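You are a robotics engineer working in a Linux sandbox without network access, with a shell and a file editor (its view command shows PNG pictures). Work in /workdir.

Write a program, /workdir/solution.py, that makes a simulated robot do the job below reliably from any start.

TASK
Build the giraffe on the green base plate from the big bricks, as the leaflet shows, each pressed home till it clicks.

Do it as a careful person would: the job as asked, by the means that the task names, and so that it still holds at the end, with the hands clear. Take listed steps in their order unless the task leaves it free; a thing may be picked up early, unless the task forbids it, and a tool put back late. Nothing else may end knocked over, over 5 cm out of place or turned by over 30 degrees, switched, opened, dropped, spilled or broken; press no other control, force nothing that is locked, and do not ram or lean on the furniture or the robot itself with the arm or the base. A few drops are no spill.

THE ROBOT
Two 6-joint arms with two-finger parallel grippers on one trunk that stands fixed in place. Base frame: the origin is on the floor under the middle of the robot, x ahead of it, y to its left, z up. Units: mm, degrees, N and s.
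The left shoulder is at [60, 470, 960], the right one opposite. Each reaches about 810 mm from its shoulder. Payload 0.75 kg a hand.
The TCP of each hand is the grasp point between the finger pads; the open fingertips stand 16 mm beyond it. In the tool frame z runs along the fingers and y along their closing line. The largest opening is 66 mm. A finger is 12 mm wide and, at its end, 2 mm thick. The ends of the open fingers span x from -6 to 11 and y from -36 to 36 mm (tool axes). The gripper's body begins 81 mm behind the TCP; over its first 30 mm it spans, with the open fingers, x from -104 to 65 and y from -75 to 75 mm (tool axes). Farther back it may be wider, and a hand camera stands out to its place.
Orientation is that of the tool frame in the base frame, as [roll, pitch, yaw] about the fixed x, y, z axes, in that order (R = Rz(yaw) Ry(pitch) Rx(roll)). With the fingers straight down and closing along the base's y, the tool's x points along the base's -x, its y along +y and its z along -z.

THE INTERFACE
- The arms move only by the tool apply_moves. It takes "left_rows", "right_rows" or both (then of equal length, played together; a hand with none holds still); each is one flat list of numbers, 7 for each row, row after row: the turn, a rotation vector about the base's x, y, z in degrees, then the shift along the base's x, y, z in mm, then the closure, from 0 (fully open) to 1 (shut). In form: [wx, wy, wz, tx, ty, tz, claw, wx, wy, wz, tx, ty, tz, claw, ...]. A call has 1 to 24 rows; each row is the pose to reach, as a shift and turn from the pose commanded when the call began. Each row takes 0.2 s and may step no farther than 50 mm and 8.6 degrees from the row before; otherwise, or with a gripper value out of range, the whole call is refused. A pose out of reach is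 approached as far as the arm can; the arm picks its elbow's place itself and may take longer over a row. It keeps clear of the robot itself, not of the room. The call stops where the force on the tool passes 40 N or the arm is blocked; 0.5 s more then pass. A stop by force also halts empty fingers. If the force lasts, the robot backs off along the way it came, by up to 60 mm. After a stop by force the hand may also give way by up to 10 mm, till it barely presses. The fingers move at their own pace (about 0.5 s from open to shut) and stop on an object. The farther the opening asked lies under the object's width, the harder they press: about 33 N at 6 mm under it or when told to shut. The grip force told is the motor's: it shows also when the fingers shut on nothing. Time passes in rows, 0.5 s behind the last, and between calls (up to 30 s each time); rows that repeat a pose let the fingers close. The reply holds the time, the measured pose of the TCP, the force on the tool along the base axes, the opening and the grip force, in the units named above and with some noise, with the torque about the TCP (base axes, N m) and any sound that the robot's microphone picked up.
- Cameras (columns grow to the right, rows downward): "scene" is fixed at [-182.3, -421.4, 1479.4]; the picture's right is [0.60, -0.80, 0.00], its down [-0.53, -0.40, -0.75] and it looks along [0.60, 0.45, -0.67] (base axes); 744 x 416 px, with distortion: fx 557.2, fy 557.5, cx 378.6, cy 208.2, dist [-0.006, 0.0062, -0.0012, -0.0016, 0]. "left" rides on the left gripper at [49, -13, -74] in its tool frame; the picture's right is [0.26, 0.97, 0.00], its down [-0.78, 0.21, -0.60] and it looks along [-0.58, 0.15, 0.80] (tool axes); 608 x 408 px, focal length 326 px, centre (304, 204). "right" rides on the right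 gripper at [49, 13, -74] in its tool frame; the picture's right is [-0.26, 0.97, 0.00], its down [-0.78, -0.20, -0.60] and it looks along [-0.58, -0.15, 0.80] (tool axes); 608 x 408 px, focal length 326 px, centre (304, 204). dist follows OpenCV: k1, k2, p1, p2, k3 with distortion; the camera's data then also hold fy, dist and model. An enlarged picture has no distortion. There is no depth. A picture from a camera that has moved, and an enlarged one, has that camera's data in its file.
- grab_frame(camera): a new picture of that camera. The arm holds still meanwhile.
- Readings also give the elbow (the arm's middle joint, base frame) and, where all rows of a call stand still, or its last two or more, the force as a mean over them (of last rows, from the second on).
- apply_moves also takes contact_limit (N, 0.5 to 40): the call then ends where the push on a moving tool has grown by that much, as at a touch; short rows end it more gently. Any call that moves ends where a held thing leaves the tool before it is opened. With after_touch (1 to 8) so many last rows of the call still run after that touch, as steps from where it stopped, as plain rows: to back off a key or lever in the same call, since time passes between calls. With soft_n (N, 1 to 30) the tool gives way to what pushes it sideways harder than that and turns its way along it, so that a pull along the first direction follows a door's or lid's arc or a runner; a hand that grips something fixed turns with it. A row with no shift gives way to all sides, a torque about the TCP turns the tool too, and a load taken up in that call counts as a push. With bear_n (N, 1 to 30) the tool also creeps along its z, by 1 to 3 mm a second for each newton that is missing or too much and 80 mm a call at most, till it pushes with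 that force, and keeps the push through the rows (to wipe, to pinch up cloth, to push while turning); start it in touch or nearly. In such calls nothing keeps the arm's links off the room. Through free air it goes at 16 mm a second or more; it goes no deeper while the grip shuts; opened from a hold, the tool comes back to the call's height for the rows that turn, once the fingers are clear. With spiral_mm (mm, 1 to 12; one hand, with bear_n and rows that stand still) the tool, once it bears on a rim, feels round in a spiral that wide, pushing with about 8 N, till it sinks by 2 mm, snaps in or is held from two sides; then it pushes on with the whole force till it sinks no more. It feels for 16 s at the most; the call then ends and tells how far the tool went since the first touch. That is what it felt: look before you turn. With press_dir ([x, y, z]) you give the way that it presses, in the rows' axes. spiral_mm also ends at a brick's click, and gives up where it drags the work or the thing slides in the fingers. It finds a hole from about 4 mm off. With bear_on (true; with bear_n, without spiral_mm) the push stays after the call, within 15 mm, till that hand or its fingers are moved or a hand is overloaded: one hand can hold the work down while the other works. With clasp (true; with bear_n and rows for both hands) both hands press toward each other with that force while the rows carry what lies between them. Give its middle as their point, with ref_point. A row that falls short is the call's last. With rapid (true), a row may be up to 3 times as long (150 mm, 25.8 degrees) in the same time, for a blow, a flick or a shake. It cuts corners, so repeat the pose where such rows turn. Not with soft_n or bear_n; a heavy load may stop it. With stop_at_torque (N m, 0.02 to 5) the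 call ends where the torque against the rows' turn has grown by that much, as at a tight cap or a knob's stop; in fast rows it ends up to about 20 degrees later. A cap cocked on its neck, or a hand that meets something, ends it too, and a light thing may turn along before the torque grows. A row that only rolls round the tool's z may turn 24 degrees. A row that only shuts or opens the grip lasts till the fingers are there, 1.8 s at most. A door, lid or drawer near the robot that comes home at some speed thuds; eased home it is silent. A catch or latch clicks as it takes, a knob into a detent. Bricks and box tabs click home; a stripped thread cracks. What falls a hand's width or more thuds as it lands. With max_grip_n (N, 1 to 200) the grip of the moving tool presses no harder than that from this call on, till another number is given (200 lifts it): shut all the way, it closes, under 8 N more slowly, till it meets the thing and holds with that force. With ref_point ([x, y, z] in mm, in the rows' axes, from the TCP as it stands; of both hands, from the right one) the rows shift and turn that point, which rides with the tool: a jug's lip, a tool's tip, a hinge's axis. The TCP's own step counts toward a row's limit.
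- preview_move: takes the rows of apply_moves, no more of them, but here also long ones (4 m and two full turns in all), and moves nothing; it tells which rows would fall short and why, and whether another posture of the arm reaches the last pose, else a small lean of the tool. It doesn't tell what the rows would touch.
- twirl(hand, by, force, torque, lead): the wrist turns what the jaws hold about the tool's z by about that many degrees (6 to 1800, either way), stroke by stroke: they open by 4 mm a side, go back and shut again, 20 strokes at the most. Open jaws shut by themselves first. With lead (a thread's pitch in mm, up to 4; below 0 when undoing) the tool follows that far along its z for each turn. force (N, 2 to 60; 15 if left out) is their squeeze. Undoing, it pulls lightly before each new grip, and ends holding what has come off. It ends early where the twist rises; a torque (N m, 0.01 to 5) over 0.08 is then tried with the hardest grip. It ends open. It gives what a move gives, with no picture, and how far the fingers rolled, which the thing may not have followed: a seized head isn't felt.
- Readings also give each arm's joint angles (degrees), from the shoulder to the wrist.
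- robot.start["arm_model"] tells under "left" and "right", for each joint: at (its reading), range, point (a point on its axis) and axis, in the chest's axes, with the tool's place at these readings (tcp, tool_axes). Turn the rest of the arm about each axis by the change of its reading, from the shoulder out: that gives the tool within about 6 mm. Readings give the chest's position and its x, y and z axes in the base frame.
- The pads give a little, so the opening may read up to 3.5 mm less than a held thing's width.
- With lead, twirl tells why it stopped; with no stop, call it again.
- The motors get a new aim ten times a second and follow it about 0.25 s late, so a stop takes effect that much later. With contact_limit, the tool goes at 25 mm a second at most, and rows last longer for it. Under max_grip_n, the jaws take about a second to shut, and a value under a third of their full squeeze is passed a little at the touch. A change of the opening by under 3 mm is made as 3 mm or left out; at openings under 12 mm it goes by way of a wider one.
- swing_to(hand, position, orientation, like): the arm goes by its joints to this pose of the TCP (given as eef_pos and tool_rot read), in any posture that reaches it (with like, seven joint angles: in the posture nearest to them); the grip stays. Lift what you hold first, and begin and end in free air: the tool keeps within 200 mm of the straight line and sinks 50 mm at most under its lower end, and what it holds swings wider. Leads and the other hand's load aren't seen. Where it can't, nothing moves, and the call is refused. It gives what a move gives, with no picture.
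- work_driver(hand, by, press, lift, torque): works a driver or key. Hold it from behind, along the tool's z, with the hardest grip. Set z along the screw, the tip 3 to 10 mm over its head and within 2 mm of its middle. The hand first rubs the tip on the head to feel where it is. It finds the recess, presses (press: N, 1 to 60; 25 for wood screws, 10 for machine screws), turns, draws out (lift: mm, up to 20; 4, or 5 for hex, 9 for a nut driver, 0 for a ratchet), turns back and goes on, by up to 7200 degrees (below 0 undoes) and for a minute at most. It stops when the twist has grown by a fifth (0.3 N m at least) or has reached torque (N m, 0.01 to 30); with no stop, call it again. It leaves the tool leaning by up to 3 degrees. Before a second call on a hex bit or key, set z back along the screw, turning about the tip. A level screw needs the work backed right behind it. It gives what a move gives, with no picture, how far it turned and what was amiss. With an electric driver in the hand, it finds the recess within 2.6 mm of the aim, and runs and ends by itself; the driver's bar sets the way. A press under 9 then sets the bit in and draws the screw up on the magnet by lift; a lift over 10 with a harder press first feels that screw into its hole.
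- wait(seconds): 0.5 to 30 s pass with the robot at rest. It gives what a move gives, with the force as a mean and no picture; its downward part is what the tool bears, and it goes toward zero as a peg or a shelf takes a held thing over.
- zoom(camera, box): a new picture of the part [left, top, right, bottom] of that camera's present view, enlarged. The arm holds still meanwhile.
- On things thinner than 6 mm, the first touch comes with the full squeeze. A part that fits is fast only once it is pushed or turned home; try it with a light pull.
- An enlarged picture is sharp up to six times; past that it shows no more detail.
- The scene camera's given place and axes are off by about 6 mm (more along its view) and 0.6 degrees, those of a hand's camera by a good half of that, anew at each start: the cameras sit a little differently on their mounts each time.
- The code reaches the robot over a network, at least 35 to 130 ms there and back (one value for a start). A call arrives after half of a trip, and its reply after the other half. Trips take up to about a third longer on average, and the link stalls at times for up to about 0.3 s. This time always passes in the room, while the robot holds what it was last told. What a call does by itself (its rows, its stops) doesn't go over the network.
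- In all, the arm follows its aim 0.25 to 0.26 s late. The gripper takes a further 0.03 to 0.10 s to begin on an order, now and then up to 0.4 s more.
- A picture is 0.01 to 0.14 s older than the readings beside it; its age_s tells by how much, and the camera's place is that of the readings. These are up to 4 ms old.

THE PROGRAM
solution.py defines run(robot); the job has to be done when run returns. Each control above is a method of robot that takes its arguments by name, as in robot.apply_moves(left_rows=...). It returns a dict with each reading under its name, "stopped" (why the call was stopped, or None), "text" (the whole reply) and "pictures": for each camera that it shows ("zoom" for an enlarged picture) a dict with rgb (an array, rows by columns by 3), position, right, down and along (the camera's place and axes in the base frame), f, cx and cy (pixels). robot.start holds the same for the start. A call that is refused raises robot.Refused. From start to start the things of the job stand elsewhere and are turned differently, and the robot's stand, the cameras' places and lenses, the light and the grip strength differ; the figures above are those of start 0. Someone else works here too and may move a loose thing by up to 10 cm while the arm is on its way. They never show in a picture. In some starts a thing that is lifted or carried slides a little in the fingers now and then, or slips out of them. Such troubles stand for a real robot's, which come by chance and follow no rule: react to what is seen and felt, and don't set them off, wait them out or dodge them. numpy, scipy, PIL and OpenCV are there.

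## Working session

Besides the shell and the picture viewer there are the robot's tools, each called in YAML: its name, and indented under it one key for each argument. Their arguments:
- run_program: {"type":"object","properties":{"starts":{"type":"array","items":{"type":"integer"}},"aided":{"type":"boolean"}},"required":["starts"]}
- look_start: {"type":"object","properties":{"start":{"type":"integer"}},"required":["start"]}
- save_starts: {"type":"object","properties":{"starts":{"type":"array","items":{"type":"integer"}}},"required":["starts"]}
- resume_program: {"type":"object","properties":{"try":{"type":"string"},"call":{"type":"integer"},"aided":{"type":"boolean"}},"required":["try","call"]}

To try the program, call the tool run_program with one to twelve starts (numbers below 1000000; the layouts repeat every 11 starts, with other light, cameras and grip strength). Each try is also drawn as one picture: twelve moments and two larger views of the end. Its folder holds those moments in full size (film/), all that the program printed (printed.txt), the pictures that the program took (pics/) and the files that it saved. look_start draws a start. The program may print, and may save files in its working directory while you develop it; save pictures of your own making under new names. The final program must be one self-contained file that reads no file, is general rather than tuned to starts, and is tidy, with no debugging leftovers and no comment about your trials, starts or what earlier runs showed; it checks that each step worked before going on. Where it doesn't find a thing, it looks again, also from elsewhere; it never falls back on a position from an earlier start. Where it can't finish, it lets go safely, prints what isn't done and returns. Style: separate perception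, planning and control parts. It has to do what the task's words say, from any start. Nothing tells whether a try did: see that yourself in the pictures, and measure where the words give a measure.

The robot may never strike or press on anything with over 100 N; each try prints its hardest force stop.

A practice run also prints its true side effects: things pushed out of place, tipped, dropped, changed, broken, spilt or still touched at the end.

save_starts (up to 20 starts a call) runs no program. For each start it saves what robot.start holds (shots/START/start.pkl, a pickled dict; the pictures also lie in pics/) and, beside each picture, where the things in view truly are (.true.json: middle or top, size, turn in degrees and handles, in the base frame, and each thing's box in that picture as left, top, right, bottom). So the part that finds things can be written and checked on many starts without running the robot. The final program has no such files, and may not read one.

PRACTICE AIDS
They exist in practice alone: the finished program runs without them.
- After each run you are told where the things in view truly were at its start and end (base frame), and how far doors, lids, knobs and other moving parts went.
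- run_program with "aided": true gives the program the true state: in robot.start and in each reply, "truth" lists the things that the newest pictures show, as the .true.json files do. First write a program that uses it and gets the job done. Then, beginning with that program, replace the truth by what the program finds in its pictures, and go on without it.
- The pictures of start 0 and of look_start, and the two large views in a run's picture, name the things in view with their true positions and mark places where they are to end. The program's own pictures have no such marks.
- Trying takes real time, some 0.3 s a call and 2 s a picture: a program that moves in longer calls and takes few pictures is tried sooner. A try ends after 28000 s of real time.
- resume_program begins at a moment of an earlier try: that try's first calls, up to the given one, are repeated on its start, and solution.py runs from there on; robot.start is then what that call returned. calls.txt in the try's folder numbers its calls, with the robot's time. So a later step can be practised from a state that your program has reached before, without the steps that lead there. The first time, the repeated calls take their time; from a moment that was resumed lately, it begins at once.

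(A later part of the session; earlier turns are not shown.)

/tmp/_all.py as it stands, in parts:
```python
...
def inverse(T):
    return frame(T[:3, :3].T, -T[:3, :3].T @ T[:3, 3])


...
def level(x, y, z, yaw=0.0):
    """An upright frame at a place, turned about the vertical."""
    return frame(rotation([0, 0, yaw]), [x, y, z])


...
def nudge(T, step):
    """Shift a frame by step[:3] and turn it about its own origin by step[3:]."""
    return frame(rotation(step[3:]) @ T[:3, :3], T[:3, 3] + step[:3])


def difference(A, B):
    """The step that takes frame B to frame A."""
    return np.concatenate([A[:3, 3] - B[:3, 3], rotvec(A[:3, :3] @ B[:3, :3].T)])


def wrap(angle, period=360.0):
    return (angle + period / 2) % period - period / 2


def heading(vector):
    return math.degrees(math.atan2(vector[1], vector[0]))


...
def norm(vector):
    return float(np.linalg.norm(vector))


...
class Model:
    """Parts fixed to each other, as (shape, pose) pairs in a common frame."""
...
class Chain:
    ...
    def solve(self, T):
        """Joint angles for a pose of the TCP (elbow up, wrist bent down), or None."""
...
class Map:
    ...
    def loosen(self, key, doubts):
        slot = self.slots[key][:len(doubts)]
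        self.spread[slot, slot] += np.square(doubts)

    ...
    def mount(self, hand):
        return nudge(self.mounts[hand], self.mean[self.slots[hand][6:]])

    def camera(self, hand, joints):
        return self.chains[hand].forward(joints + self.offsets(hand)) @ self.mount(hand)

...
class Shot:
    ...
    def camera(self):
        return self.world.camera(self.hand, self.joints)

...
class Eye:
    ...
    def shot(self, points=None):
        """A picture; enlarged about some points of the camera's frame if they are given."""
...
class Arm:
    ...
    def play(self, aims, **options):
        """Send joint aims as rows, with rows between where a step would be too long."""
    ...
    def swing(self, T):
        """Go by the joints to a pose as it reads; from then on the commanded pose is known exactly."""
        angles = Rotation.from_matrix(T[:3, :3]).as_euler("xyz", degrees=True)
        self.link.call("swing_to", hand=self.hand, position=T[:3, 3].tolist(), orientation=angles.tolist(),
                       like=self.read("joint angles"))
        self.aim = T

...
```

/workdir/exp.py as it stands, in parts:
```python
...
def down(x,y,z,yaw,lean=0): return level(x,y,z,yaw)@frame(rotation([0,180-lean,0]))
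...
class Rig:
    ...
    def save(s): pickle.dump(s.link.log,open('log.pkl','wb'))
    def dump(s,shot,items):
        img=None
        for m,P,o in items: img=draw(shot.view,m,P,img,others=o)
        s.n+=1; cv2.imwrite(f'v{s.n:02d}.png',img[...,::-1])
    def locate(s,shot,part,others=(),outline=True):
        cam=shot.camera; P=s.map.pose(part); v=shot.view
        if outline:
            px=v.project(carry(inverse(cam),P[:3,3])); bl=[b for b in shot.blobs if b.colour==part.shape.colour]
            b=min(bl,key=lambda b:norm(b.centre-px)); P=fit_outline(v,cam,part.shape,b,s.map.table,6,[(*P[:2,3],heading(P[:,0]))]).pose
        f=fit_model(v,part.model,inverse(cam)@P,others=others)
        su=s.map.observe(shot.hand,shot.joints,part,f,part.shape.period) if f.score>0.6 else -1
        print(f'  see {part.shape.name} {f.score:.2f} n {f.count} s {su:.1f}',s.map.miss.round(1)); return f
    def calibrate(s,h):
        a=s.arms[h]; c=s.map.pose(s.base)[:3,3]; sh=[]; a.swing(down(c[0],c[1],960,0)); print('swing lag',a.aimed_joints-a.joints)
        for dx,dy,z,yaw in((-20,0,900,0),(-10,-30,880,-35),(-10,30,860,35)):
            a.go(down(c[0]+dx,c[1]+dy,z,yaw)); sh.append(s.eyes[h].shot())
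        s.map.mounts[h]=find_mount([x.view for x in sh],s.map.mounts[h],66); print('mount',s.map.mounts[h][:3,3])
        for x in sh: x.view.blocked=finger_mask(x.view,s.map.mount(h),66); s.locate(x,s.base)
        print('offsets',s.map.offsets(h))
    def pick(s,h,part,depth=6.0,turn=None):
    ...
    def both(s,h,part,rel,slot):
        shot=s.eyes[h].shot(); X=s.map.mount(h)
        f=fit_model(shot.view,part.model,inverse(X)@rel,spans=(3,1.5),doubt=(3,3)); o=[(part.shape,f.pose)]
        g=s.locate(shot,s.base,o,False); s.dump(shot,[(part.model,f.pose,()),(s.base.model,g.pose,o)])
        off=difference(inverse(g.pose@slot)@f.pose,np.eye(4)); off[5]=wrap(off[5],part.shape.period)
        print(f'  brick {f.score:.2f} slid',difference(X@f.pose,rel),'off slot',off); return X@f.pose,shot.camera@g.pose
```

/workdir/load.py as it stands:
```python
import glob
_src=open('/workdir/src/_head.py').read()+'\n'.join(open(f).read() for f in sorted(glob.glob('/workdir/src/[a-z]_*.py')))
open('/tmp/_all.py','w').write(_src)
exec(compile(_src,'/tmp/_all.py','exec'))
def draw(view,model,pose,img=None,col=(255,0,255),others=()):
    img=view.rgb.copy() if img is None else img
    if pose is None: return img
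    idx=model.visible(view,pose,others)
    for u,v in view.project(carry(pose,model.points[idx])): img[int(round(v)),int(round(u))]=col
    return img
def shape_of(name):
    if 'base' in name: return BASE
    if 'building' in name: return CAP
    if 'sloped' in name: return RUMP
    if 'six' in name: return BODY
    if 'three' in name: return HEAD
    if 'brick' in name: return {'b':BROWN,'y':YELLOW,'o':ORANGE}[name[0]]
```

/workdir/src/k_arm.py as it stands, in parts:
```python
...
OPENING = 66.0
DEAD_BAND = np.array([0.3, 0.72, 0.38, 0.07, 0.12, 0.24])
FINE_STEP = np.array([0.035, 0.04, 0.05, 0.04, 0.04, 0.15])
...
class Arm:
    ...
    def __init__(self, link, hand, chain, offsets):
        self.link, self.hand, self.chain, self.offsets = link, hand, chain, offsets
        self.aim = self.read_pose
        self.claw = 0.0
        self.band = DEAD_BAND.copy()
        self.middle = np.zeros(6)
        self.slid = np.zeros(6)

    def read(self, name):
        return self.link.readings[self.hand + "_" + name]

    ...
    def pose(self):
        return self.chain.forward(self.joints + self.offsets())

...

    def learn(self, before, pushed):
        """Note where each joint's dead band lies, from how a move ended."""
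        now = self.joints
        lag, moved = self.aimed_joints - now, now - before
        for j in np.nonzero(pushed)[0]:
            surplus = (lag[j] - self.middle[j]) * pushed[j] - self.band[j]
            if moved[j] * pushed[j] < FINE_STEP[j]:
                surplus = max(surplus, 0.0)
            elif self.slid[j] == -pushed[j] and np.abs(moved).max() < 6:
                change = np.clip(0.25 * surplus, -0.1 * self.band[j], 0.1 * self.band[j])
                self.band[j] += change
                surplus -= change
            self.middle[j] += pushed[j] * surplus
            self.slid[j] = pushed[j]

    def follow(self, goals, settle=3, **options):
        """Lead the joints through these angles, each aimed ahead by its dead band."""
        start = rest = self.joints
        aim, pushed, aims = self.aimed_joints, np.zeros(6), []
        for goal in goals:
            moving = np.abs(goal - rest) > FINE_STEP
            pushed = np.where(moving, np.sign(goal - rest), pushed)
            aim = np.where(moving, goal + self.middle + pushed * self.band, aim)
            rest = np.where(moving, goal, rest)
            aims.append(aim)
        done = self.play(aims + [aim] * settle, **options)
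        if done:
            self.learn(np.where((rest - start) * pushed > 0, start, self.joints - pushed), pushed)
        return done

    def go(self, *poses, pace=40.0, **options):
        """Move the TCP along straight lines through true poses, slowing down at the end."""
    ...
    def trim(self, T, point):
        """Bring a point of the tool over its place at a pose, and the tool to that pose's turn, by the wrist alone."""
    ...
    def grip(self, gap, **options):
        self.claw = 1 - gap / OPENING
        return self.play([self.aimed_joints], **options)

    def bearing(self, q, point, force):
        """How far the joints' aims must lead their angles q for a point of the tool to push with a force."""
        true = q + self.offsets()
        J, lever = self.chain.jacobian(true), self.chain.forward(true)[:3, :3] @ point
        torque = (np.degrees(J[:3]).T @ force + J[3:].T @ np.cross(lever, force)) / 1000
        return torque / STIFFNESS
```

run_program:
  starts: [1]
  aided: true

```text
start 1: the program ran to its end; ended at 166 s after 170 calls; force stops 0; side effects: none; picture: runs/010_start1/film.png
truly, at the start (base frame, mm): green base plate middle [294.0, 68.0, 735.0], turned 32.0 degrees; brown two-by-two brick middle [479.0, 140.0, 742.0], turned -58.0 degrees; brown two-by-two brick middle [344.0, -156.0, 742.0], turned -91.0 degrees; yellow two-by-two brick middle [463.0, -109.0, 742.0], turned 77.0 degrees; yellow two-by-two brick middle [402.0, 213.0, 742.0], turned -99.0 degrees; yellow two-by-six brick middle [461.0, 239.0, 742.0], turned 84.0 degrees; orange two-by-two sloped brick middle [440.0, 8.0, 742.0], turned -69.0 degrees; orange two-by-two brick middle [413.0, 138.0, 742.0], turned -101.0 degrees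; yellow two-by-two brick middle [494.0, -204.0, 742.0], turned 111.0 degrees; orange two-by-two brick middle [525.0, -120.0, 742.0], turned 76.0 degrees; yellow two-by-three brick middle [525.0, -38.0, 742.0], turned 108.0 degrees; brown two-by-two building plate middle [398.0, 277.0, 735.0], turned 55.0 degrees; electric cross screwdriver middle [368.0, 389.0, 889.0], turned 0.0 degrees; way bar (green end pushed in: it drives in; red: o middle [368.0, 384.0, 838.0], slid to 5.0 (shut -5.0, open 5.0); cross screwdriver middle [451.0, 390.0, 831.0], turned 0.0 degrees; electric cross screwdriver shaft middle [368.0, 390.0, 785.0], turned to -0.0 degrees (shut 0.0, open 360.0)
truly, at the end (base frame, mm): green base plate middle [294.0, 68.0, 735.0], turned 32.0 degrees; brown two-by-two brick middle [479.0, 140.0, 742.0], turned -58.0 degrees; brown two-by-two brick middle [344.0, -156.0, 742.0], turned -91.0 degrees; yellow two-by-two brick middle [463.0, -109.0, 742.0], turned 77.0 degrees; yellow two-by-two brick middle [402.0, 213.0, 742.0], turned -99.0 degrees; yellow two-by-six brick middle [461.0, 239.0, 742.0], turned 84.0 degrees; orange two-by-two sloped brick middle [440.0, 8.0, 742.0], turned -69.0 degrees; orange two-by-two brick middle [413.0, 138.0, 742.0], turned -101.0 degrees; yellow two-by-two brick middle [494.0, -204.0, 742.0], turned 111.0 degrees; orange two-by-two brick middle [525.0, -120.0, 742.0], turned 76.0 degrees; brown two-by-two building plate middle [398.0, 277.0, 735.0], turned 55.0 degrees; electric cross screwdriver shaft middle [368.0, 390.0, 785.0], turned to -0.0 degrees (shut 0.0, open 360.0); way bar (green end pushed in: it drives in; red: o middle [368.0, 384.0, 838.0], slid to 5.0 (shut -5.0, open 5.0); tool block middle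 [410.0, 390.0, 765.0], turned 0.0 degrees; electric cross screwdriver middle [368.0, 389.0, 889.0], turned 0.0 degrees; cross screwdriver middle [451.0, 390.0, 831.0], turned 0.0 degrees
truly, parts that move: way bar (green end pushed in: it drives in; red: o slides from -5 (shut) to 5 (open) mm: 5 at the start, 5 to 5 on the way, 5 at the end; electric cross screwdriver shaft turns from 0 (shut) to 360 (open) degrees: -0 at the start, -0 to -0 on the way, -0 at the end
-0.03  0.  ] lag 0.33
 0.40 first  0.40 then [-0.02  0.02  0.    0.27  0.42  0.01] lag 0.32
-0.12 first -0.00 then [-0.01  0.01  0.01 -0.   -0.   -0.  ] lag 0.2
-0.12 first  0.00 then [0. 0. 0. 0. 0. 0.] lag 0.08
-0.10 first -0.00 then [ 0.01  0.02 -0.01 -0.02 -0.21 -0.04] lag 0.19
-0.10 first  0.00 then [ 0.    0.    0.02  0.   -0.    0.  ] lag 0.09
-0.20 first  0.01 then [-0.01 -0.02  0.01 -0.    0.01 -0.  ] lag -0.12
-0.40 first -0.06 then [ 0.    0.04 -0.07  0.   -0.07 -0.  ] lag -0.45
 0.12 first -0.16 then [ 0.03  0.03 -0.02  0.02 -0.18  0.01] lag -0.15
 0.12 first  0.00 then [ 0.   -0.01  0.01 -0.02  0.    0.01] lag -0.04
 0.10 first -0.00 then [ 0.    0.    0.02  0.   -0.    0.  ] lag 0.06
joint 6
 0.98 first  0.52 then [-0.03 -0.02  0.05  0.1   0.11  0.51] lag 0.7
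 0.10 first  0.10 then [ 0.    0.01 -0.01  0.01 -0.    0.1 ] lag 0.7
 0.10 first  0.70 then [ 0.01  0.   -0.02 -0.48 -0.08  0.71] lag 0.09
 0.20 first  0.12 then [-0.    0.01 -0.02  0.08  0.16  0.13] lag 0.16
 0.40 first  0.06 then [ 0.    0.01 -0.05 -0.02  0.03  0.06] lag 0.51
-0.24 first  0.00 then [ 0.01  0.01 -0.03  0.01 -0.01  0.  ] lag 0.26
-0.24 first  0.00 then [ 0.01  0.01 -0.01  0.   -0.    0.  ] lag 0.02
-0.10 first -0.00 then [ 0.03  0.02 -0.03  0.02 -0.15  0.01] lag -0.09
-0.10 first -0.00 then [ 0.   -0.01  0.02  0.    0.01  0.  ] lag -0.19
-0.20 first -0.22 then [-0.01  0.03 -0.09  0.02  0.35 -0.21] lag -0.18
-0.40 first  0.00 then [ 0.    0.   -0.03  0.   -0.    0.  ] lag -0.58
 0.24 first  0.00 then [-0.01  0.   -0.01 -0.   -0.   -0.  ] lag -0.34
 0.24 first  0.00 then [-0.01  0.02 -0.05  0.02  0.03 -0.06] lag -0.04
 0.10 first -0.00 then [ 0.   -0.03  0.02  0.01 -0.18 -0.  ] lag 0.07
.
.
.
.
.
.
.
.
.
.
.
.
.
.
.
.
.
.
.
.
.
.
.
.
.
.
.
.
.
.
.
.
.
.
.
.
.
.
.
.
.
.
.
.
.
.
.
.
.
.
.
.
.
.
.
.
.
.
.
.
.
.
.
.
.
.
.
.
.
.
.
.
.
.
.
.
.
.
.
.
.
.
.
.
.
.
.
.
.
.
.
.
.
.
.
.
.
.
.
.
.
.
.
.
.
.
.
.
.
.
.
.
.
.
.
.
.
.
.
.
.
.
.
.
.
.
.
.
.
.
.
.
.
.
.
.
.
.
.
.
.
.
.
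.
.
.
.
.
.
.
.
.
.
.
.
.
.
.
.
.
.
.
.
.
.
.
.
.
.
.
.
.
.
.
.
.
.
.
.
.
.
.
.
.
.
.
.
.
.
.
.
.
.
.
.
.
.
.
.
.
.
.
.
.
.
.
.
.
.
.
.
.
.
.
.
.
.
.
.
.
.
.
.
.
.
.
.
.
.
.
.
.
.
.
.
.
.
.
.
.
.
.
.
.
.
.
.
.
.
.
.
.
.
.
.
.
.
.
.
.
.
.
.
.
.
.
.
.
.
.
.
.
.
.
.
.
.
.
.
.
.
.
.
.
.
.
.
.
.
.
.
.
.
.
.
.
.
.
.
.
.
.
.
.
.
.
.
.
.
.
.
.
.
.
.
.
.
.
.
.
.
.
.
.
.
.
.
.
.
.
.
.
.
.
.
.
.
.
.
.
.
.
.
.
.
.
.
.
.
.
.
.
.
.
.
.
.
.
.
.
.
.
.
.
.
.
.
.
.
.
.
.
.
.
.
.
.
.
.
.
.
.
.
.
.
.
.
.
.
.
.
.
.
.
.
.
.
.
.
.
```

```bash
cd /workdir; grep -v '^\.$' runs/010_start1/printed.txt
```

```text
joint 1
 1.10 first  1.01 then [ 1.02  0.07  0.12  0.2  -0.29  0.15] lag 0.18
 0.10 first  0.01 then [ 0.02 -0.02  0.21  0.01 -0.13  0.01] lag 0.27
 0.10 first  0.03 then [ 0.07  0.04 -0.   -0.01 -0.   -0.01] lag 0.3
 0.20 first  0.31 then [ 0.31  0.24 -0.03 -0.13  0.31 -0.  ] lag 0.18
 0.40 first  0.25 then [ 0.27 -0.01  0.04  0.01 -0.09  0.03] lag 0.32
-0.30 first  0.01 then [-0.03  0.04  0.08 -0.01 -0.23 -0.01] lag 0.05
-0.30 first  0.00 then [-0.05  0.01  0.09  0.02 -0.11  0.02] lag -0.2
-0.10 first -0.01 then [ 0.   -0.02  0.02  0.04  0.02 -0.01] lag -0.3
-0.10 first -0.11 then [-0.19  0.03 -0.01  0.    0.08  0.01] lag -0.22
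-0.20 first -0.18 then [-0.24 -0.01 -0.    0.03  0.21 -0.03] lag -0.18
-0.40 first -0.35 then [-0.36 -0.02 -0.06  0.01  0.34  0.02] lag -0.22
 0.30 first -0.01 then [-0.    0.01 -0.05 -0.    0.03 -0.  ] lag 0.08
 0.30 first  0.07 then [ 0.08  0.06 -0.05 -0.   -0.24 -0.01] lag 0.3
 0.10 first  0.16 then [ 0.17 -0.03  0.03 -0.01 -0.02 -0.01] lag 0.23
joint 2
 1.94 first  1.39 then [ 0.01  1.5   0.14  0.12 -0.4   0.02] lag -0.34
 0.10 first  0.02 then [ 0.01  0.04  0.02 -0.    0.01  0.  ] lag -0.28
 0.10 first  0.23 then [ 0.02  0.24  0.05 -0.17  0.14  0.01] lag -0.42
 0.20 first  0.21 then [ 0.01  0.22 -0.08 -0.02 -0.05  0.06] lag -0.44
 0.40 first  0.48 then [ 0.01  0.48 -0.03 -0.09  0.09  0.08] lag -0.52
-0.72 first  0.00 then [ 0.01  0.   -0.05  0.    0.14  0.01] lag -1.25
-0.72 first -0.01 then [ 0.03 -0.03 -0.02  0.13  0.18  0.02] lag -1.93
-0.10 first -0.03 then [-0.02 -0.03 -0.11  0.04  0.22 -0.02] lag -2.01
-0.10 first -0.09 then [ 0.   -0.11  0.03  0.01 -0.19 -0.  ] lag -2.0
-0.20 first -0.08 then [-0.01 -0.27 -0.02  0.02 -0.22 -0.01] lag -1.93
-0.40 first -0.56 then [ 0.01 -0.6   0.04 -0.02 -0.06  0.01] lag -1.73
 0.72 first -0.02 then [ 0.02 -0.02  0.13  0.   -0.03  0.01] lag -0.99
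 0.72 first  0.11 then [-0.    0.17  0.06 -0.1   0.12  0.03] lag -0.45
 0.10 first  0.01 then [ 0.04  0.02  0.   -0.08 -0.01  0.09] lag -0.37
joint 3
 1.26 first  0.66 then [-0.04  0.06  0.8   0.16  0.13 -0.02] lag -0.18
 0.10 first  0.17 then [ 0.01  0.03  0.17 -0.   -0.02  0.01] lag -0.25
 0.10 first  0.12 then [-0.01  0.02  0.18  0.02 -0.25 -0.06] lag -0.33
 0.20 first  0.38 then [ 0.02 -0.01  0.4   0.   -0.21  0.01] lag -0.52
 0.40 first  0.04 then [-0.02 -0.01  0.08 -0.1   0.37 -0.13] lag -0.2
-0.38 first -0.04 then [-0.    0.04 -0.01  0.12 -0.16  0.01] lag -0.57
-0.38 first -0.37 then [ 0.02  0.08 -0.46 -0.    0.71  0.01] lag -0.49
-0.10 first  0.02 then [ 0.    0.02  0.01  0.01 -0.37 -0.  ] lag -0.6
-0.10 first -0.06 then [ 0.01  0.01 -0.08 -0.02  0.09 -0.04] lag -0.62
-0.20 first -0.04 then [ 0.02 -0.   -0.06 -0.1  -0.14  0.09] lag -0.76
-0.40 first -0.68 then [-0.01  0.   -0.75  0.01  0.38 -0.01] lag -0.42
 0.38 first  0.08 then [ 0.02  0.04  0.19  0.02 -0.5   0.  ] lag -0.23
 0.38 first  0.28 then [ 0.   -0.02  0.4  -0.13 -0.13 -0.01] lag -0.25
 0.10 first  0.29 then [-0.    0.01  0.29  0.23 -0.06  0.03] lag -0.44
joint 4
 0.64 first  0.25 then [-0.    0.03 -0.    0.25  0.24 -0.03] lag 0.33
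 0.10 first  0.00 then [ 0.01  0.    0.02 -0.    0.04  0.  ] lag 0.43
 0.10 first  0.62 then [-0.    0.01  0.02  0.62 -0.29 -0.29] lag -0.09
 0.20 first  0.00 then [ 0.    0.    0.04  0.   -0.04  0.  ] lag 0.11
 0.40 first  0.32 then [ 0.01 -0.    0.03  0.33  0.31  0.1 ] lag 0.18
-0.07 first -0.00 then [ 0.01  0.02 -0.05 -0.    0.23  0.01] lag 0.12
-0.07 first -0.00 then [-0.    0.04 -0.07 -0.    0.06 -0.  ] lag 0.05
-0.10 first  0.01 then [-0.01  0.01  0.02  0.01 -0.41 -0.01] lag -0.07
-0.10 first -0.00 then [ 0.    0.01 -0.   -0.    0.03  0.  ] lag -0.16
-0.20 first -0.00 then [ 0.    0.    0.02  0.   -0.    0.  ] lag -0.37
-0.40 first -0.42 then [ 0.   -0.03  0.07 -0.43  0.11  0.04] lag -0.34
 0.07 first -0.01 then [-0.01  0.01 -0.01 -0.01  0.1  -0.1 ] lag -0.26
 0.07 first  0.00 then [-0.    0.01 -0.02 -0.   -0.01 -0.  ] lag -0.19
 0.10 first -0.00 then [-0.    0.01 -0.02 -0.   -0.01 -0.  ] lag -0.09
joint 5
 0.74 first  0.80 then [-0.   -0.   -0.09 -0.16  0.84 -0.01] lag -0.18
 0.10 first -0.10 then [ 0.   -0.01  0.04  0.01 -0.09  0.  ] lag 0.01
 0.10 first -0.01 then [ 0.    0.04 -0.02 -0.    0.02  0.  ] lag 0.1
 0.20 first -0.07 then [ 0.   -0.01  0.05  0.   -0.03  0.  ] lag 0.33
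 0.40 first  0.40 then [-0.02  0.02  0.    0.27  0.42  0.01] lag 0.32
-0.12 first -0.00 then [-0.01  0.01  0.01 -0.   -0.   -0.  ] lag 0.2
-0.12 first  0.00 then [0. 0. 0. 0. 0. 0.] lag 0.08
-0.10 first -0.00 then [ 0.01  0.02 -0.01 -0.02 -0.21 -0.04] lag 0.19
-0.10 first  0.00 then [ 0.    0.    0.02  0.   -0.    0.  ] lag 0.09
-0.20 first  0.01 then [-0.01 -0.02  0.01 -0.    0.01 -0.  ] lag -0.12
-0.40 first -0.06 then [ 0.    0.04 -0.07  0.   -0.07 -0.  ] lag -0.45
 0.12 first -0.16 then [ 0.03  0.03 -0.02  0.02 -0.18  0.01] lag -0.15
 0.12 first  0.00 then [ 0.   -0.01  0.01 -0.02  0.    0.01] lag -0.04
 0.10 first -0.00 then [ 0.    0.    0.02  0.   -0.    0.  ] lag 0.06
joint 6
 0.98 first  0.52 then [-0.03 -0.02  0.05  0.1   0.11  0.51] lag 0.7
 0.10 first  0.10 then [ 0.    0.01 -0.01  0.01 -0.    0.1 ] lag 0.7
 0.10 first  0.70 then [ 0.01  0.   -0.02 -0.48 -0.08  0.71] lag 0.09
 0.20 first  0.12 then [-0.    0.01 -0.02  0.08  0.16  0.13] lag 0.16
 0.40 first  0.06 then [ 0.    0.01 -0.05 -0.02  0.03  0.06] lag 0.51
-0.24 first  0.00 then [ 0.01  0.01 -0.03  0.01 -0.01  0.  ] lag 0.26
-0.24 first  0.00 then [ 0.01  0.01 -0.01  0.   -0.    0.  ] lag 0.02
-0.10 first -0.00 then [ 0.03  0.02 -0.03  0.02 -0.15  0.01] lag -0.09
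-0.10 first -0.00 then [ 0.   -0.01  0.02  0.    0.01  0.  ] lag -0.19
-0.20 first -0.22 then [-0.01  0.03 -0.09  0.02  0.35 -0.21] lag -0.18
-0.40 first  0.00 then [ 0.    0.   -0.03  0.   -0.    0.  ] lag -0.58
 0.24 first  0.00 then [-0.01  0.   -0.01 -0.   -0.   -0.  ] lag -0.34
 0.24 first  0.00 then [-0.01  0.02 -0.05  0.02  0.03 -0.06] lag -0.04
 0.10 first -0.00 then [ 0.   -0.03  0.02  0.01 -0.18 -0.  ] lag 0.07
```

```bash
cd /workdir; cat > solution.py <<'E'
import sys; sys.path.insert(0,'/workdir')
from exp import *
def run(robot):
    r=Rig(robot); h='left'; a=r.arms[h]; out=open('out.txt','w')
    r.arms['right'].go(down(300,-350,1020,0)); a.swing(down(330,80,800,30))
    def series(name,f,n=12):
        Q=[];P=[]
        for i in range(n): f(i); Q.append(a.aimed_joints-a.joints); P.append(difference(a.read_pose,a.aim))
        Q=np.array(Q);P=np.array(P); print(name,'lag std',Q.std(0),'pose std',P.std(0),'\n lag5',Q[:,4],'\n lag4',Q[:,3],file=out)
    call=lambda rows,**k: r.link.call('apply_moves',left_rows=[float(x) for x in rows],**k)
    series('wait',lambda i:r.link.call('wait',seconds=0.7))
    series('zero1',lambda i:call([0]*7))
    series('zero4',lambda i:call([0]*28))
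    series('wait',lambda i:r.link.call('wait',seconds=0.7),6)
    series('tiny',lambda i:a.play([a.aimed_joints+[0,0,0,0,0,.001]]))
    series('tiny4',lambda i:a.play([a.aimed_joints+[0,0,0,0,0,.001]]*4))
    series('other arm',lambda i:r.link.call('apply_moves',right_rows=[0.]*7),6)
    def back(i): q=a.aimed_joints; a.play([q+[0,0,0,0,0,3.],q,q,q])
    series('roll and back',back)
    def back(i): q=a.aimed_joints; a.play([q+[0,-3,0,0,3,0.],q+[0,-2,0,0,2,0.],q+[0,-1,0,0,1,0.],q,q,q])
    series('up and back',back)
    series('zero contact',lambda i:call([0]*14,contact_limit=10))
    r.save(); print(r.link.readings['text'])
E
```

```text
(no output)
```

run_program:
  starts: [1]
  aided: true

```text
start 1: the program ran to its end; ended at 132 s after 110 calls; force stops 0; side effects: none; picture: runs/011_start1/film.png
truly, at the start (base frame, mm): green base plate middle [294.0, 68.0, 735.0], turned 32.0 degrees; brown two-by-two brick middle [479.0, 140.0, 742.0], turned -58.0 degrees; brown two-by-two brick middle [344.0, -156.0, 742.0], turned -91.0 degrees; yellow two-by-two brick middle [463.0, -109.0, 742.0], turned 77.0 degrees; yellow two-by-two brick middle [402.0, 213.0, 742.0], turned -99.0 degrees; yellow two-by-six brick middle [461.0, 239.0, 742.0], turned 84.0 degrees; orange two-by-two sloped brick middle [440.0, 8.0, 742.0], turned -69.0 degrees; orange two-by-two brick middle [413.0, 138.0, 742.0], turned -101.0 degrees; yellow two-by-two brick middle [494.0, -204.0, 742.0], turned 111.0 degrees; orange two-by-two brick middle [525.0, -120.0, 742.0], turned 76.0 degrees; yellow two-by-three brick middle [525.0, -38.0, 742.0], turned 108.0 degrees; brown two-by-two building plate middle [398.0, 277.0, 735.0], turned 55.0 degrees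; electric cross screwdriver middle [368.0, 389.0, 889.0], turned 0.0 degrees; way bar (green end pushed in: it drives in; red: o middle [368.0, 384.0, 838.0], slid to 5.0 (shut -5.0, open 5.0); cross screwdriver middle [451.0, 390.0, 831.0], turned 0.0 degrees; electric cross screwdriver shaft middle [368.0, 390.0, 785.0], turned to -0.0 degrees (shut 0.0, open 360.0)
truly, at the end (base frame, mm): green base plate middle [294.0, 68.0, 735.0], turned 32.0 degrees; brown two-by-two brick middle [479.0, 140.0, 742.0], turned -58.0 degrees; brown two-by-two brick middle [344.0, -156.0, 742.0], turned -91.0 degrees; yellow two-by-two brick middle [463.0, -109.0, 742.0], turned 77.0 degrees; yellow two-by-two brick middle [402.0, 213.0, 742.0], turned -99.0 degrees; yellow two-by-six brick middle [461.0, 239.0, 742.0], turned 84.0 degrees; orange two-by-two sloped brick middle [440.0, 8.0, 742.0], turned -69.0 degrees; orange two-by-two brick middle [413.0, 138.0, 742.0], turned -101.0 degrees; yellow two-by-two brick middle [494.0, -204.0, 742.0], turned 111.0 degrees; orange two-by-two brick middle [525.0, -120.0, 742.0], turned 76.0 degrees; brown two-by-two building plate middle [398.0, 277.0, 735.0], turned 55.0 degrees; way bar (green end pushed in: it drives in; red: o middle [368.0, 384.0, 838.0], slid to 5.0 (shut -5.0, open 5.0); electric cross screwdriver shaft middle [368.0, 390.0, 785.0], turned to -0.0 degrees (shut 0.0, open 360.0); tool block middle [410.0, 390.0, 765.0], turned 0.0 degrees; electric cross screwdriver middle [368.0, 389.0, 889.0], turned 0.0 degrees; cross screwdriver middle [451.0, 390.0, 831.0], turned 0.0 degrees
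truly, parts that move: way bar (green end pushed in: it drives in; red: o slides from -5 (shut) to 5 (open) mm: 5 at the start, 5 to 5 on the way, 5 at the end; electric cross screwdriver shaft turns from 0 (shut) to 360 (open) degrees: -0 at the start, -0 to -0 on the way, -0 at the end
t: 131.6
left_eef_pos: [327.8, 83.2, 793.5]
left_tool_rot: [179.0, -0.1, -150.0]
left_ft_force: [-0.4, 0.3, 0.9]
left_mean force: [-0.62, 1.19, 1.16]
left_torque: [-0.02, 0.01, 0.0]
left_finger_gap: 65.9
left_grasp_force: 0.1
left_joint angles: [55.3, 36.9, 0.0, 87.9, 0.1, 56.3, 85.1]
left_elbow: [189.8, 282.9, 1163.9]
right_eef_pos: [297.5, -350.2, 1025.4]
right_tool_rot: [179.3, 0.3, 180.0]
right_ft_force: [1.0, 0.5, -0.4]
right_mean force: [-0.01, 0.4, -0.06]
right_torque: [-0.01, 0.07, 0.04]
right_finger_gap: 65.9
right_grasp_force: 0.1
right_joint angles: [26.4, -17.5, 0.0, 114.9, 0.5, 82.1, 26.3]
right_elbow: [29.9, -484.9, 1264.0]
left joints allow a turn about the tool's z of: [260.0, -90.0]
chest position: [0.1, -0.1, 960.0]
chest axes: [[1.0, 0.0, 0.0], [0.0, 1.0, 0.0], [0.0, 0.0, 1.0]]
```

```bash
cd /workdir; cat runs/011_start1/out.txt
```

```text
wait lag std [0.01 0.05 0.07 0.02 0.02 0.01] pose std [0.33 0.43 0.65 0.09 0.05 0.  ] 
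 lag5 [-0.59 -0.6  -0.56 -0.61 -0.6  -0.6  -0.6  -0.56 -0.54 -0.56 -0.6  -0.6 ] 
 lag4 [-0.03 -0.04 -0.04 -0.04 -0.04 -0.04 -0.03 -0.03 -0.03  0.01  0.02  0.03]
zero1 lag std [0.01 0.02 0.03 0.   0.01 0.02] pose std [0.17 0.1  0.22 0.04 0.02 0.  ] 
 lag5 [-0.59 -0.59 -0.58 -0.58 -0.55 -0.55 -0.55 -0.57 -0.57 -0.57 -0.58 -0.58] 
 lag4 [0.03 0.05 0.05 0.05 0.05 0.05 0.04 0.05 0.05 0.05 0.05 0.05]
zero4 lag std [0.01 0.04 0.05 0.01 0.22 0.  ] pose std [0.21 0.36 0.53 0.12 0.07 0.  ] 
 lag5 [-0.58 -0.57 -0.56 -0.51 -0.54 -0.53 -0.53 -0.52 -0.51 -0.46  0.06  0.05] 
 lag4 [0.04 0.04 0.04 0.04 0.04 0.04 0.04 0.04 0.04 0.03 0.02 0.02]
wait lag std [0.01 0.01 0.04 0.01 0.01 0.02] pose std [0.18 0.2  0.17 0.04 0.02 0.05] 
 lag5 [0.1  0.13 0.13 0.1  0.1  0.1 ] 
 lag4 [0.02 0.02 0.02 0.02 0.04 0.04]
tiny lag std [0.01 0.01 0.02 0.   0.01 0.  ] pose std [0.11 0.1  0.1  0.02 0.01 0.  ] 
 lag5 [0.13 0.13 0.14 0.13 0.13 0.13 0.13 0.13 0.13 0.13 0.13 0.1 ] 
 lag4 [0.04 0.04 0.04 0.04 0.04 0.04 0.03 0.04 0.04 0.03 0.03 0.04]
tiny4 lag std [0.01 0.01 0.02 0.02 0.01 0.03] pose std [0.09 0.05 0.04 0.01 0.02 0.  ] 
 lag5 [0.08 0.11 0.11 0.12 0.11 0.11 0.11 0.11 0.11 0.11 0.11 0.11] 
 lag4 [0.05 0.1  0.1  0.12 0.11 0.11 0.12 0.12 0.12 0.11 0.11 0.11]
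other arm lag std [0. 0. 0. 0. 0. 0.] pose std [0. 0. 0. 0. 0. 0.] 
 lag5 [0.11 0.11 0.11 0.11 0.11 0.11] 
 lag4 [0.11 0.11 0.11 0.11 0.11 0.11]
roll and back lag std [0.02 0.01 0.01 0.07 0.17 0.15] pose std [0.39 0.48 0.12 0.15 0.1  0.14] 
 lag5 [-0.17 -0.08  0.42  0.23  0.22  0.32  0.21  0.42  0.23  0.14  0.02  0.24] 
 lag4 [ 0.03  0.03 -0.02 -0.02 -0.13 -0.14  0.09 -0.02 -0.04 -0.12 -0.12 -0.13]
up and back lag std [0.02 0.18 0.12 0.03 0.15 0.1 ] pose std [0.46 0.56 1.22 0.18 0.14 0.09] 
 lag5 [-0.08  0.04 -0.02  0.13 -0.25 -0.04 -0.18 -0.15  0.22 -0.23 -0.23 -0.21] 
 lag4 [-0.12 -0.14 -0.13 -0.1  -0.13 -0.13 -0.13 -0.09 -0.06 -0.08 -0.07 -0.05]
zero contact lag std [0.01 0.04 0.03 0.   0.01 0.  ] pose std [0.1  0.2  0.37 0.04 0.02 0.  ] 
 lag5 [-0.21 -0.2  -0.17 -0.16 -0.18 -0.18 -0.17 -0.17 -0.17 -0.18 -0.17 -0.17] 
 lag4 [-0.05 -0.05 -0.05 -0.05 -0.04 -0.04 -0.04 -0.04 -0.04 -0.04 -0.04 -0.05]
```

```bash
cd /workdir; python3 - <<'E'
s=open('src/k_arm.py').read()
s=s.replace("settle=3","settle=2").replace("DEAD_BAND = np.array([0.3, 0.72, 0.38, 0.07, 0.12, 0.24])","DEAD_BAND = np.array([0.24, 0.72, 0.22, 0.1, 0.1, 0.2])")
a=s.index("    def learn"); b=s.index("    def follow")
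s=s[:a]+'''    def learn(self, before, pushed):
        """Note where each joint's dead band lies, from how a move ended."""
        now = self.joints
        lag, moved = self.aimed_joints - now, now - before
        surplus = (lag - self.middle) * pushed - self.band
        surplus = np.where(moved * pushed < FINE_STEP, np.maximum(surplus, 0), surplus)
        share = np.array([0.5, 0.5, 0.5, 0.25, 0.2, 0.25]) if np.abs(moved).max() < 8 else np.array([0.7, 0.8, 0.8, 0.25, 0.2, 0.25])
        self.middle += pushed * surplus * share

'''+s[b:]
s=s.replace("self.middle = np.zeros(6)\n        self.slid = np.zeros(6)","self.middle = np.array([0.0, -1.1, -0.5, 0.0, 0.0, 0.0])")
open('src/k_arm.py','w').write(s)
s=open('exp.py').read()
s=s.replace("shot=s.eyes[h].shot(); X=s.map.mount(h)\n","shot=s.eyes[h].shot(); X=s.map.mount(h); s.map.loosen(s.base,[1.5,1.5,1])\n")
s=s.replace("print(f'  brick {f.score:.2f} slid',difference(X@f.pose,rel),'off slot',off); return X@f.pose,shot.camera@g.pose","print(f'  look {f.score:.2f} {g.score:.2f} off',off,'plate',s.map.mean[s.map.slots[s.base]]); s.off=off; return X@f.pose,shot.camera@g.pose")
s=s.replace("        print(f'  see ","        if f.score<0.65 or su>2: print(f'  see ").replace(",s.map.miss.round(1)); return f",",s.map.miss.round(1))\n        return f")
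open('exp.py','w').write(s)
E
cat > solution.py <<'E'
import sys; sys.path.insert(0,'/workdir')
from exp import *
UP=lambda z:np.array([0,0,z,0,0,0.])
def run(robot):
    r=Rig(robot); h='left'; a=r.arms[h]; sys.stdout=open('out.txt','w')
    try:
        r.arms['right'].go(down(300,-350,1020,0)); r.calibrate(h)
        near=sorted([p for p in r.parts if p.shape in(BROWN,YELLOW,ORANGE)],key=lambda p:norm(r.map.pose(p)[:2,3]-[60,470]))
        one=lambda s:[p for p in r.parts if p.shape is s][0]
        for part,x,z,err in((near[0],32,0,(2,0)),(near[1],-32,0,(0,2)),(one(BODY),0,1,(0,0)),(near[2],32,2,(-2,0)),(one(CAP),32,3,(0,0))):
            print(part.shape.name)
            rel=r.pick(h,part,1.5 if part.shape is CAP else 6.0,None if part.shape is not BODY else wrap(heading(r.map.pose(part)[:,0]),180)-heading(r.map.pose(part)[:,0])); slot=level(x,0,PLATE_HEIGHT+z*BRICK_HEIGHT)
            def tool(B,up,err=(0,0)):
                Ts=[B@slot@level(*err,up,k)@inverse(rel) for k in np.arange(0,360,part.shape.period)]
                return max(Ts,key=lambda T:-T[:3,0]@r.map.pose(r.base)[:3,0])
            where=lambda:inverse(B@slot)[:3]@(a.pose@rel)[:,3]
            T=tool(r.map.pose(r.base),25); over=T.copy(); over[2,3]=max(T[2,3],830); up=a.pose; up[2,3]=over[2,3]
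            a.go(up,over,T); rel,B=r.both(h,part,rel,slot); pt=rel[:3,3]
            for attempt in range(6):
                T=tool(B,7.5,err); a.go(T,pace=8); print(' hover',where())
                for i in range(3):
                    if norm(where()[:2]-err)<0.4: break
                    a.trim(T,pt); print(' trim',where())
                if attempt==0: rel,B=r.both(h,part,rel,slot)
                mid=a.middle.copy(); now=a.pose; T=tool(B,2.5,err)
                for i in range(3):
                    q=a.joints; d=a.chain.solve(nudge(a.pose,UP(2.5-where()[2])))-a.chain.solve(a.pose); a.follow([q+d]); a.middle=mid.copy(); print(' land',where(),a.read('ft_force'))
                    if where()[2]<4.7: break
                rel,B=r.both(h,part,rel,slot); err=(0,0)
                for i in range(3):
                    if norm(r.off[:2])<0.6 or r.off[2]<3.6: break
                    a.trim(tool(B,4),pt); a.middle=mid.copy(); print(' slide',where(),a.read('ft_force')); rel,B=r.both(h,part,rel,slot)
                if norm(r.off[:2])<0.8: break
            q=a.joints; base=a.aimed_joints
            for F in(4,8,12,16,20,24,28,32):
                ok=a.play([base+a.bearing(q,pt,np.array([0,0,-F]))]*2); print(' press',F,where(),a.read('ft_force'))
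                if 'click' in r.link.readings['text'] or not ok: break
            r.both(h,part,rel,slot); a.play([base]*2); a.grip(50); a.go(nudge(a.pose,UP(40)))
            r.built.append((part.shape,slot)); r.base.model=Model(r.built); s=r.eyes[h].shot(); f=r.locate(s,r.base,(),False); r.dump(s,[(r.base.model,f.pose,())])
    finally: r.save(); sys.stdout.flush()
E
```

```text
(no output)
```

run_program:
  starts: [1]
  aided: true

```text
start 1: the program ran to its end; ended at 218 s after 222 calls; force stops 0; side effects: none; picture: runs/012_start1/film.png
truly, at the start (base frame, mm): green base plate middle [294.0, 68.0, 735.0], turned 32.0 degrees; brown two-by-two brick middle [479.0, 140.0, 742.0], turned -58.0 degrees; brown two-by-two brick middle [344.0, -156.0, 742.0], turned -91.0 degrees; yellow two-by-two brick middle [463.0, -109.0, 742.0], turned 77.0 degrees; yellow two-by-two brick middle [402.0, 213.0, 742.0], turned -99.0 degrees; yellow two-by-six brick middle [461.0, 239.0, 742.0], turned 84.0 degrees; orange two-by-two sloped brick middle [440.0, 8.0, 742.0], turned -69.0 degrees; orange two-by-two brick middle [413.0, 138.0, 742.0], turned -101.0 degrees; yellow two-by-two brick middle [494.0, -204.0, 742.0], turned 111.0 degrees; orange two-by-two brick middle [525.0, -120.0, 742.0], turned 76.0 degrees; yellow two-by-three brick middle [525.0, -38.0, 742.0], turned 108.0 degrees; brown two-by-two building plate middle [398.0, 277.0, 735.0], turned 55.0 degrees; electric cross screwdriver middle [368.0, 389.0, 889.0], turned 0.0 degrees; way bar (green end pushed in: it drives in; red: o middle [368.0, 384.0, 838.0], slid to 5.0 (shut -5.0, open 5.0); cross screwdriver middle [451.0, 390.0, 831.0], turned 0.0 degrees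; electric cross screwdriver shaft middle [368.0, 390.0, 785.0], turned to -0.0 degrees (shut 0.0, open 360.0)
truly, at the end (base frame, mm): green base plate middle [293.0, 67.0, 735.0], turned 32.0 degrees; brown two-by-two brick middle [320.0, 84.0, 787.0], turned -58.0 degrees; brown two-by-two brick middle [344.0, -156.0, 742.0], turned -91.0 degrees; yellow two-by-two brick middle [463.0, -109.0, 742.0], turned 77.0 degrees; yellow two-by-two brick middle [320.0, 84.0, 748.0], turned -58.0 degrees; yellow two-by-six brick middle [293.0, 67.0, 767.0], turned 32.0 degrees; orange two-by-two sloped brick middle [440.0, 8.0, 742.0], turned -69.0 degrees; orange two-by-two brick middle [266.0, 50.0, 748.0], turned -58.0 degrees; yellow two-by-two brick middle [494.0, -204.0, 742.0], turned 111.0 degrees; orange two-by-two brick middle [525.0, -120.0, 742.0], turned 76.0 degrees; brown two-by-two building plate middle [320.0, 84.0, 799.0], turned 122.0 degrees; electric cross screwdriver middle [368.0, 389.0, 889.0], turned 0.0 degrees; electric cross screwdriver shaft middle [368.0, 390.0, 785.0], turned to -0.0 degrees (shut 0.0, open 360.0); tool block middle [410.0, 390.0, 765.0], turned 0.0 degrees; cross screwdriver middle [451.0, 390.0, 831.0], turned 0.0 degrees; leaflet middle [731.0, 135.0, 863.0], turned -79.0 degrees
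truly, parts that move: way bar (green end pushed in: it drives in; red: o slides from -5 (shut) to 5 (open) mm: 5 at the start, 5 to 5 on the way, 5 at the end; electric cross screwdriver shaft turns from 0 (shut) to 360 (open) degrees: -0 at the start, -0 to -0 on the way, -0 at the end
```

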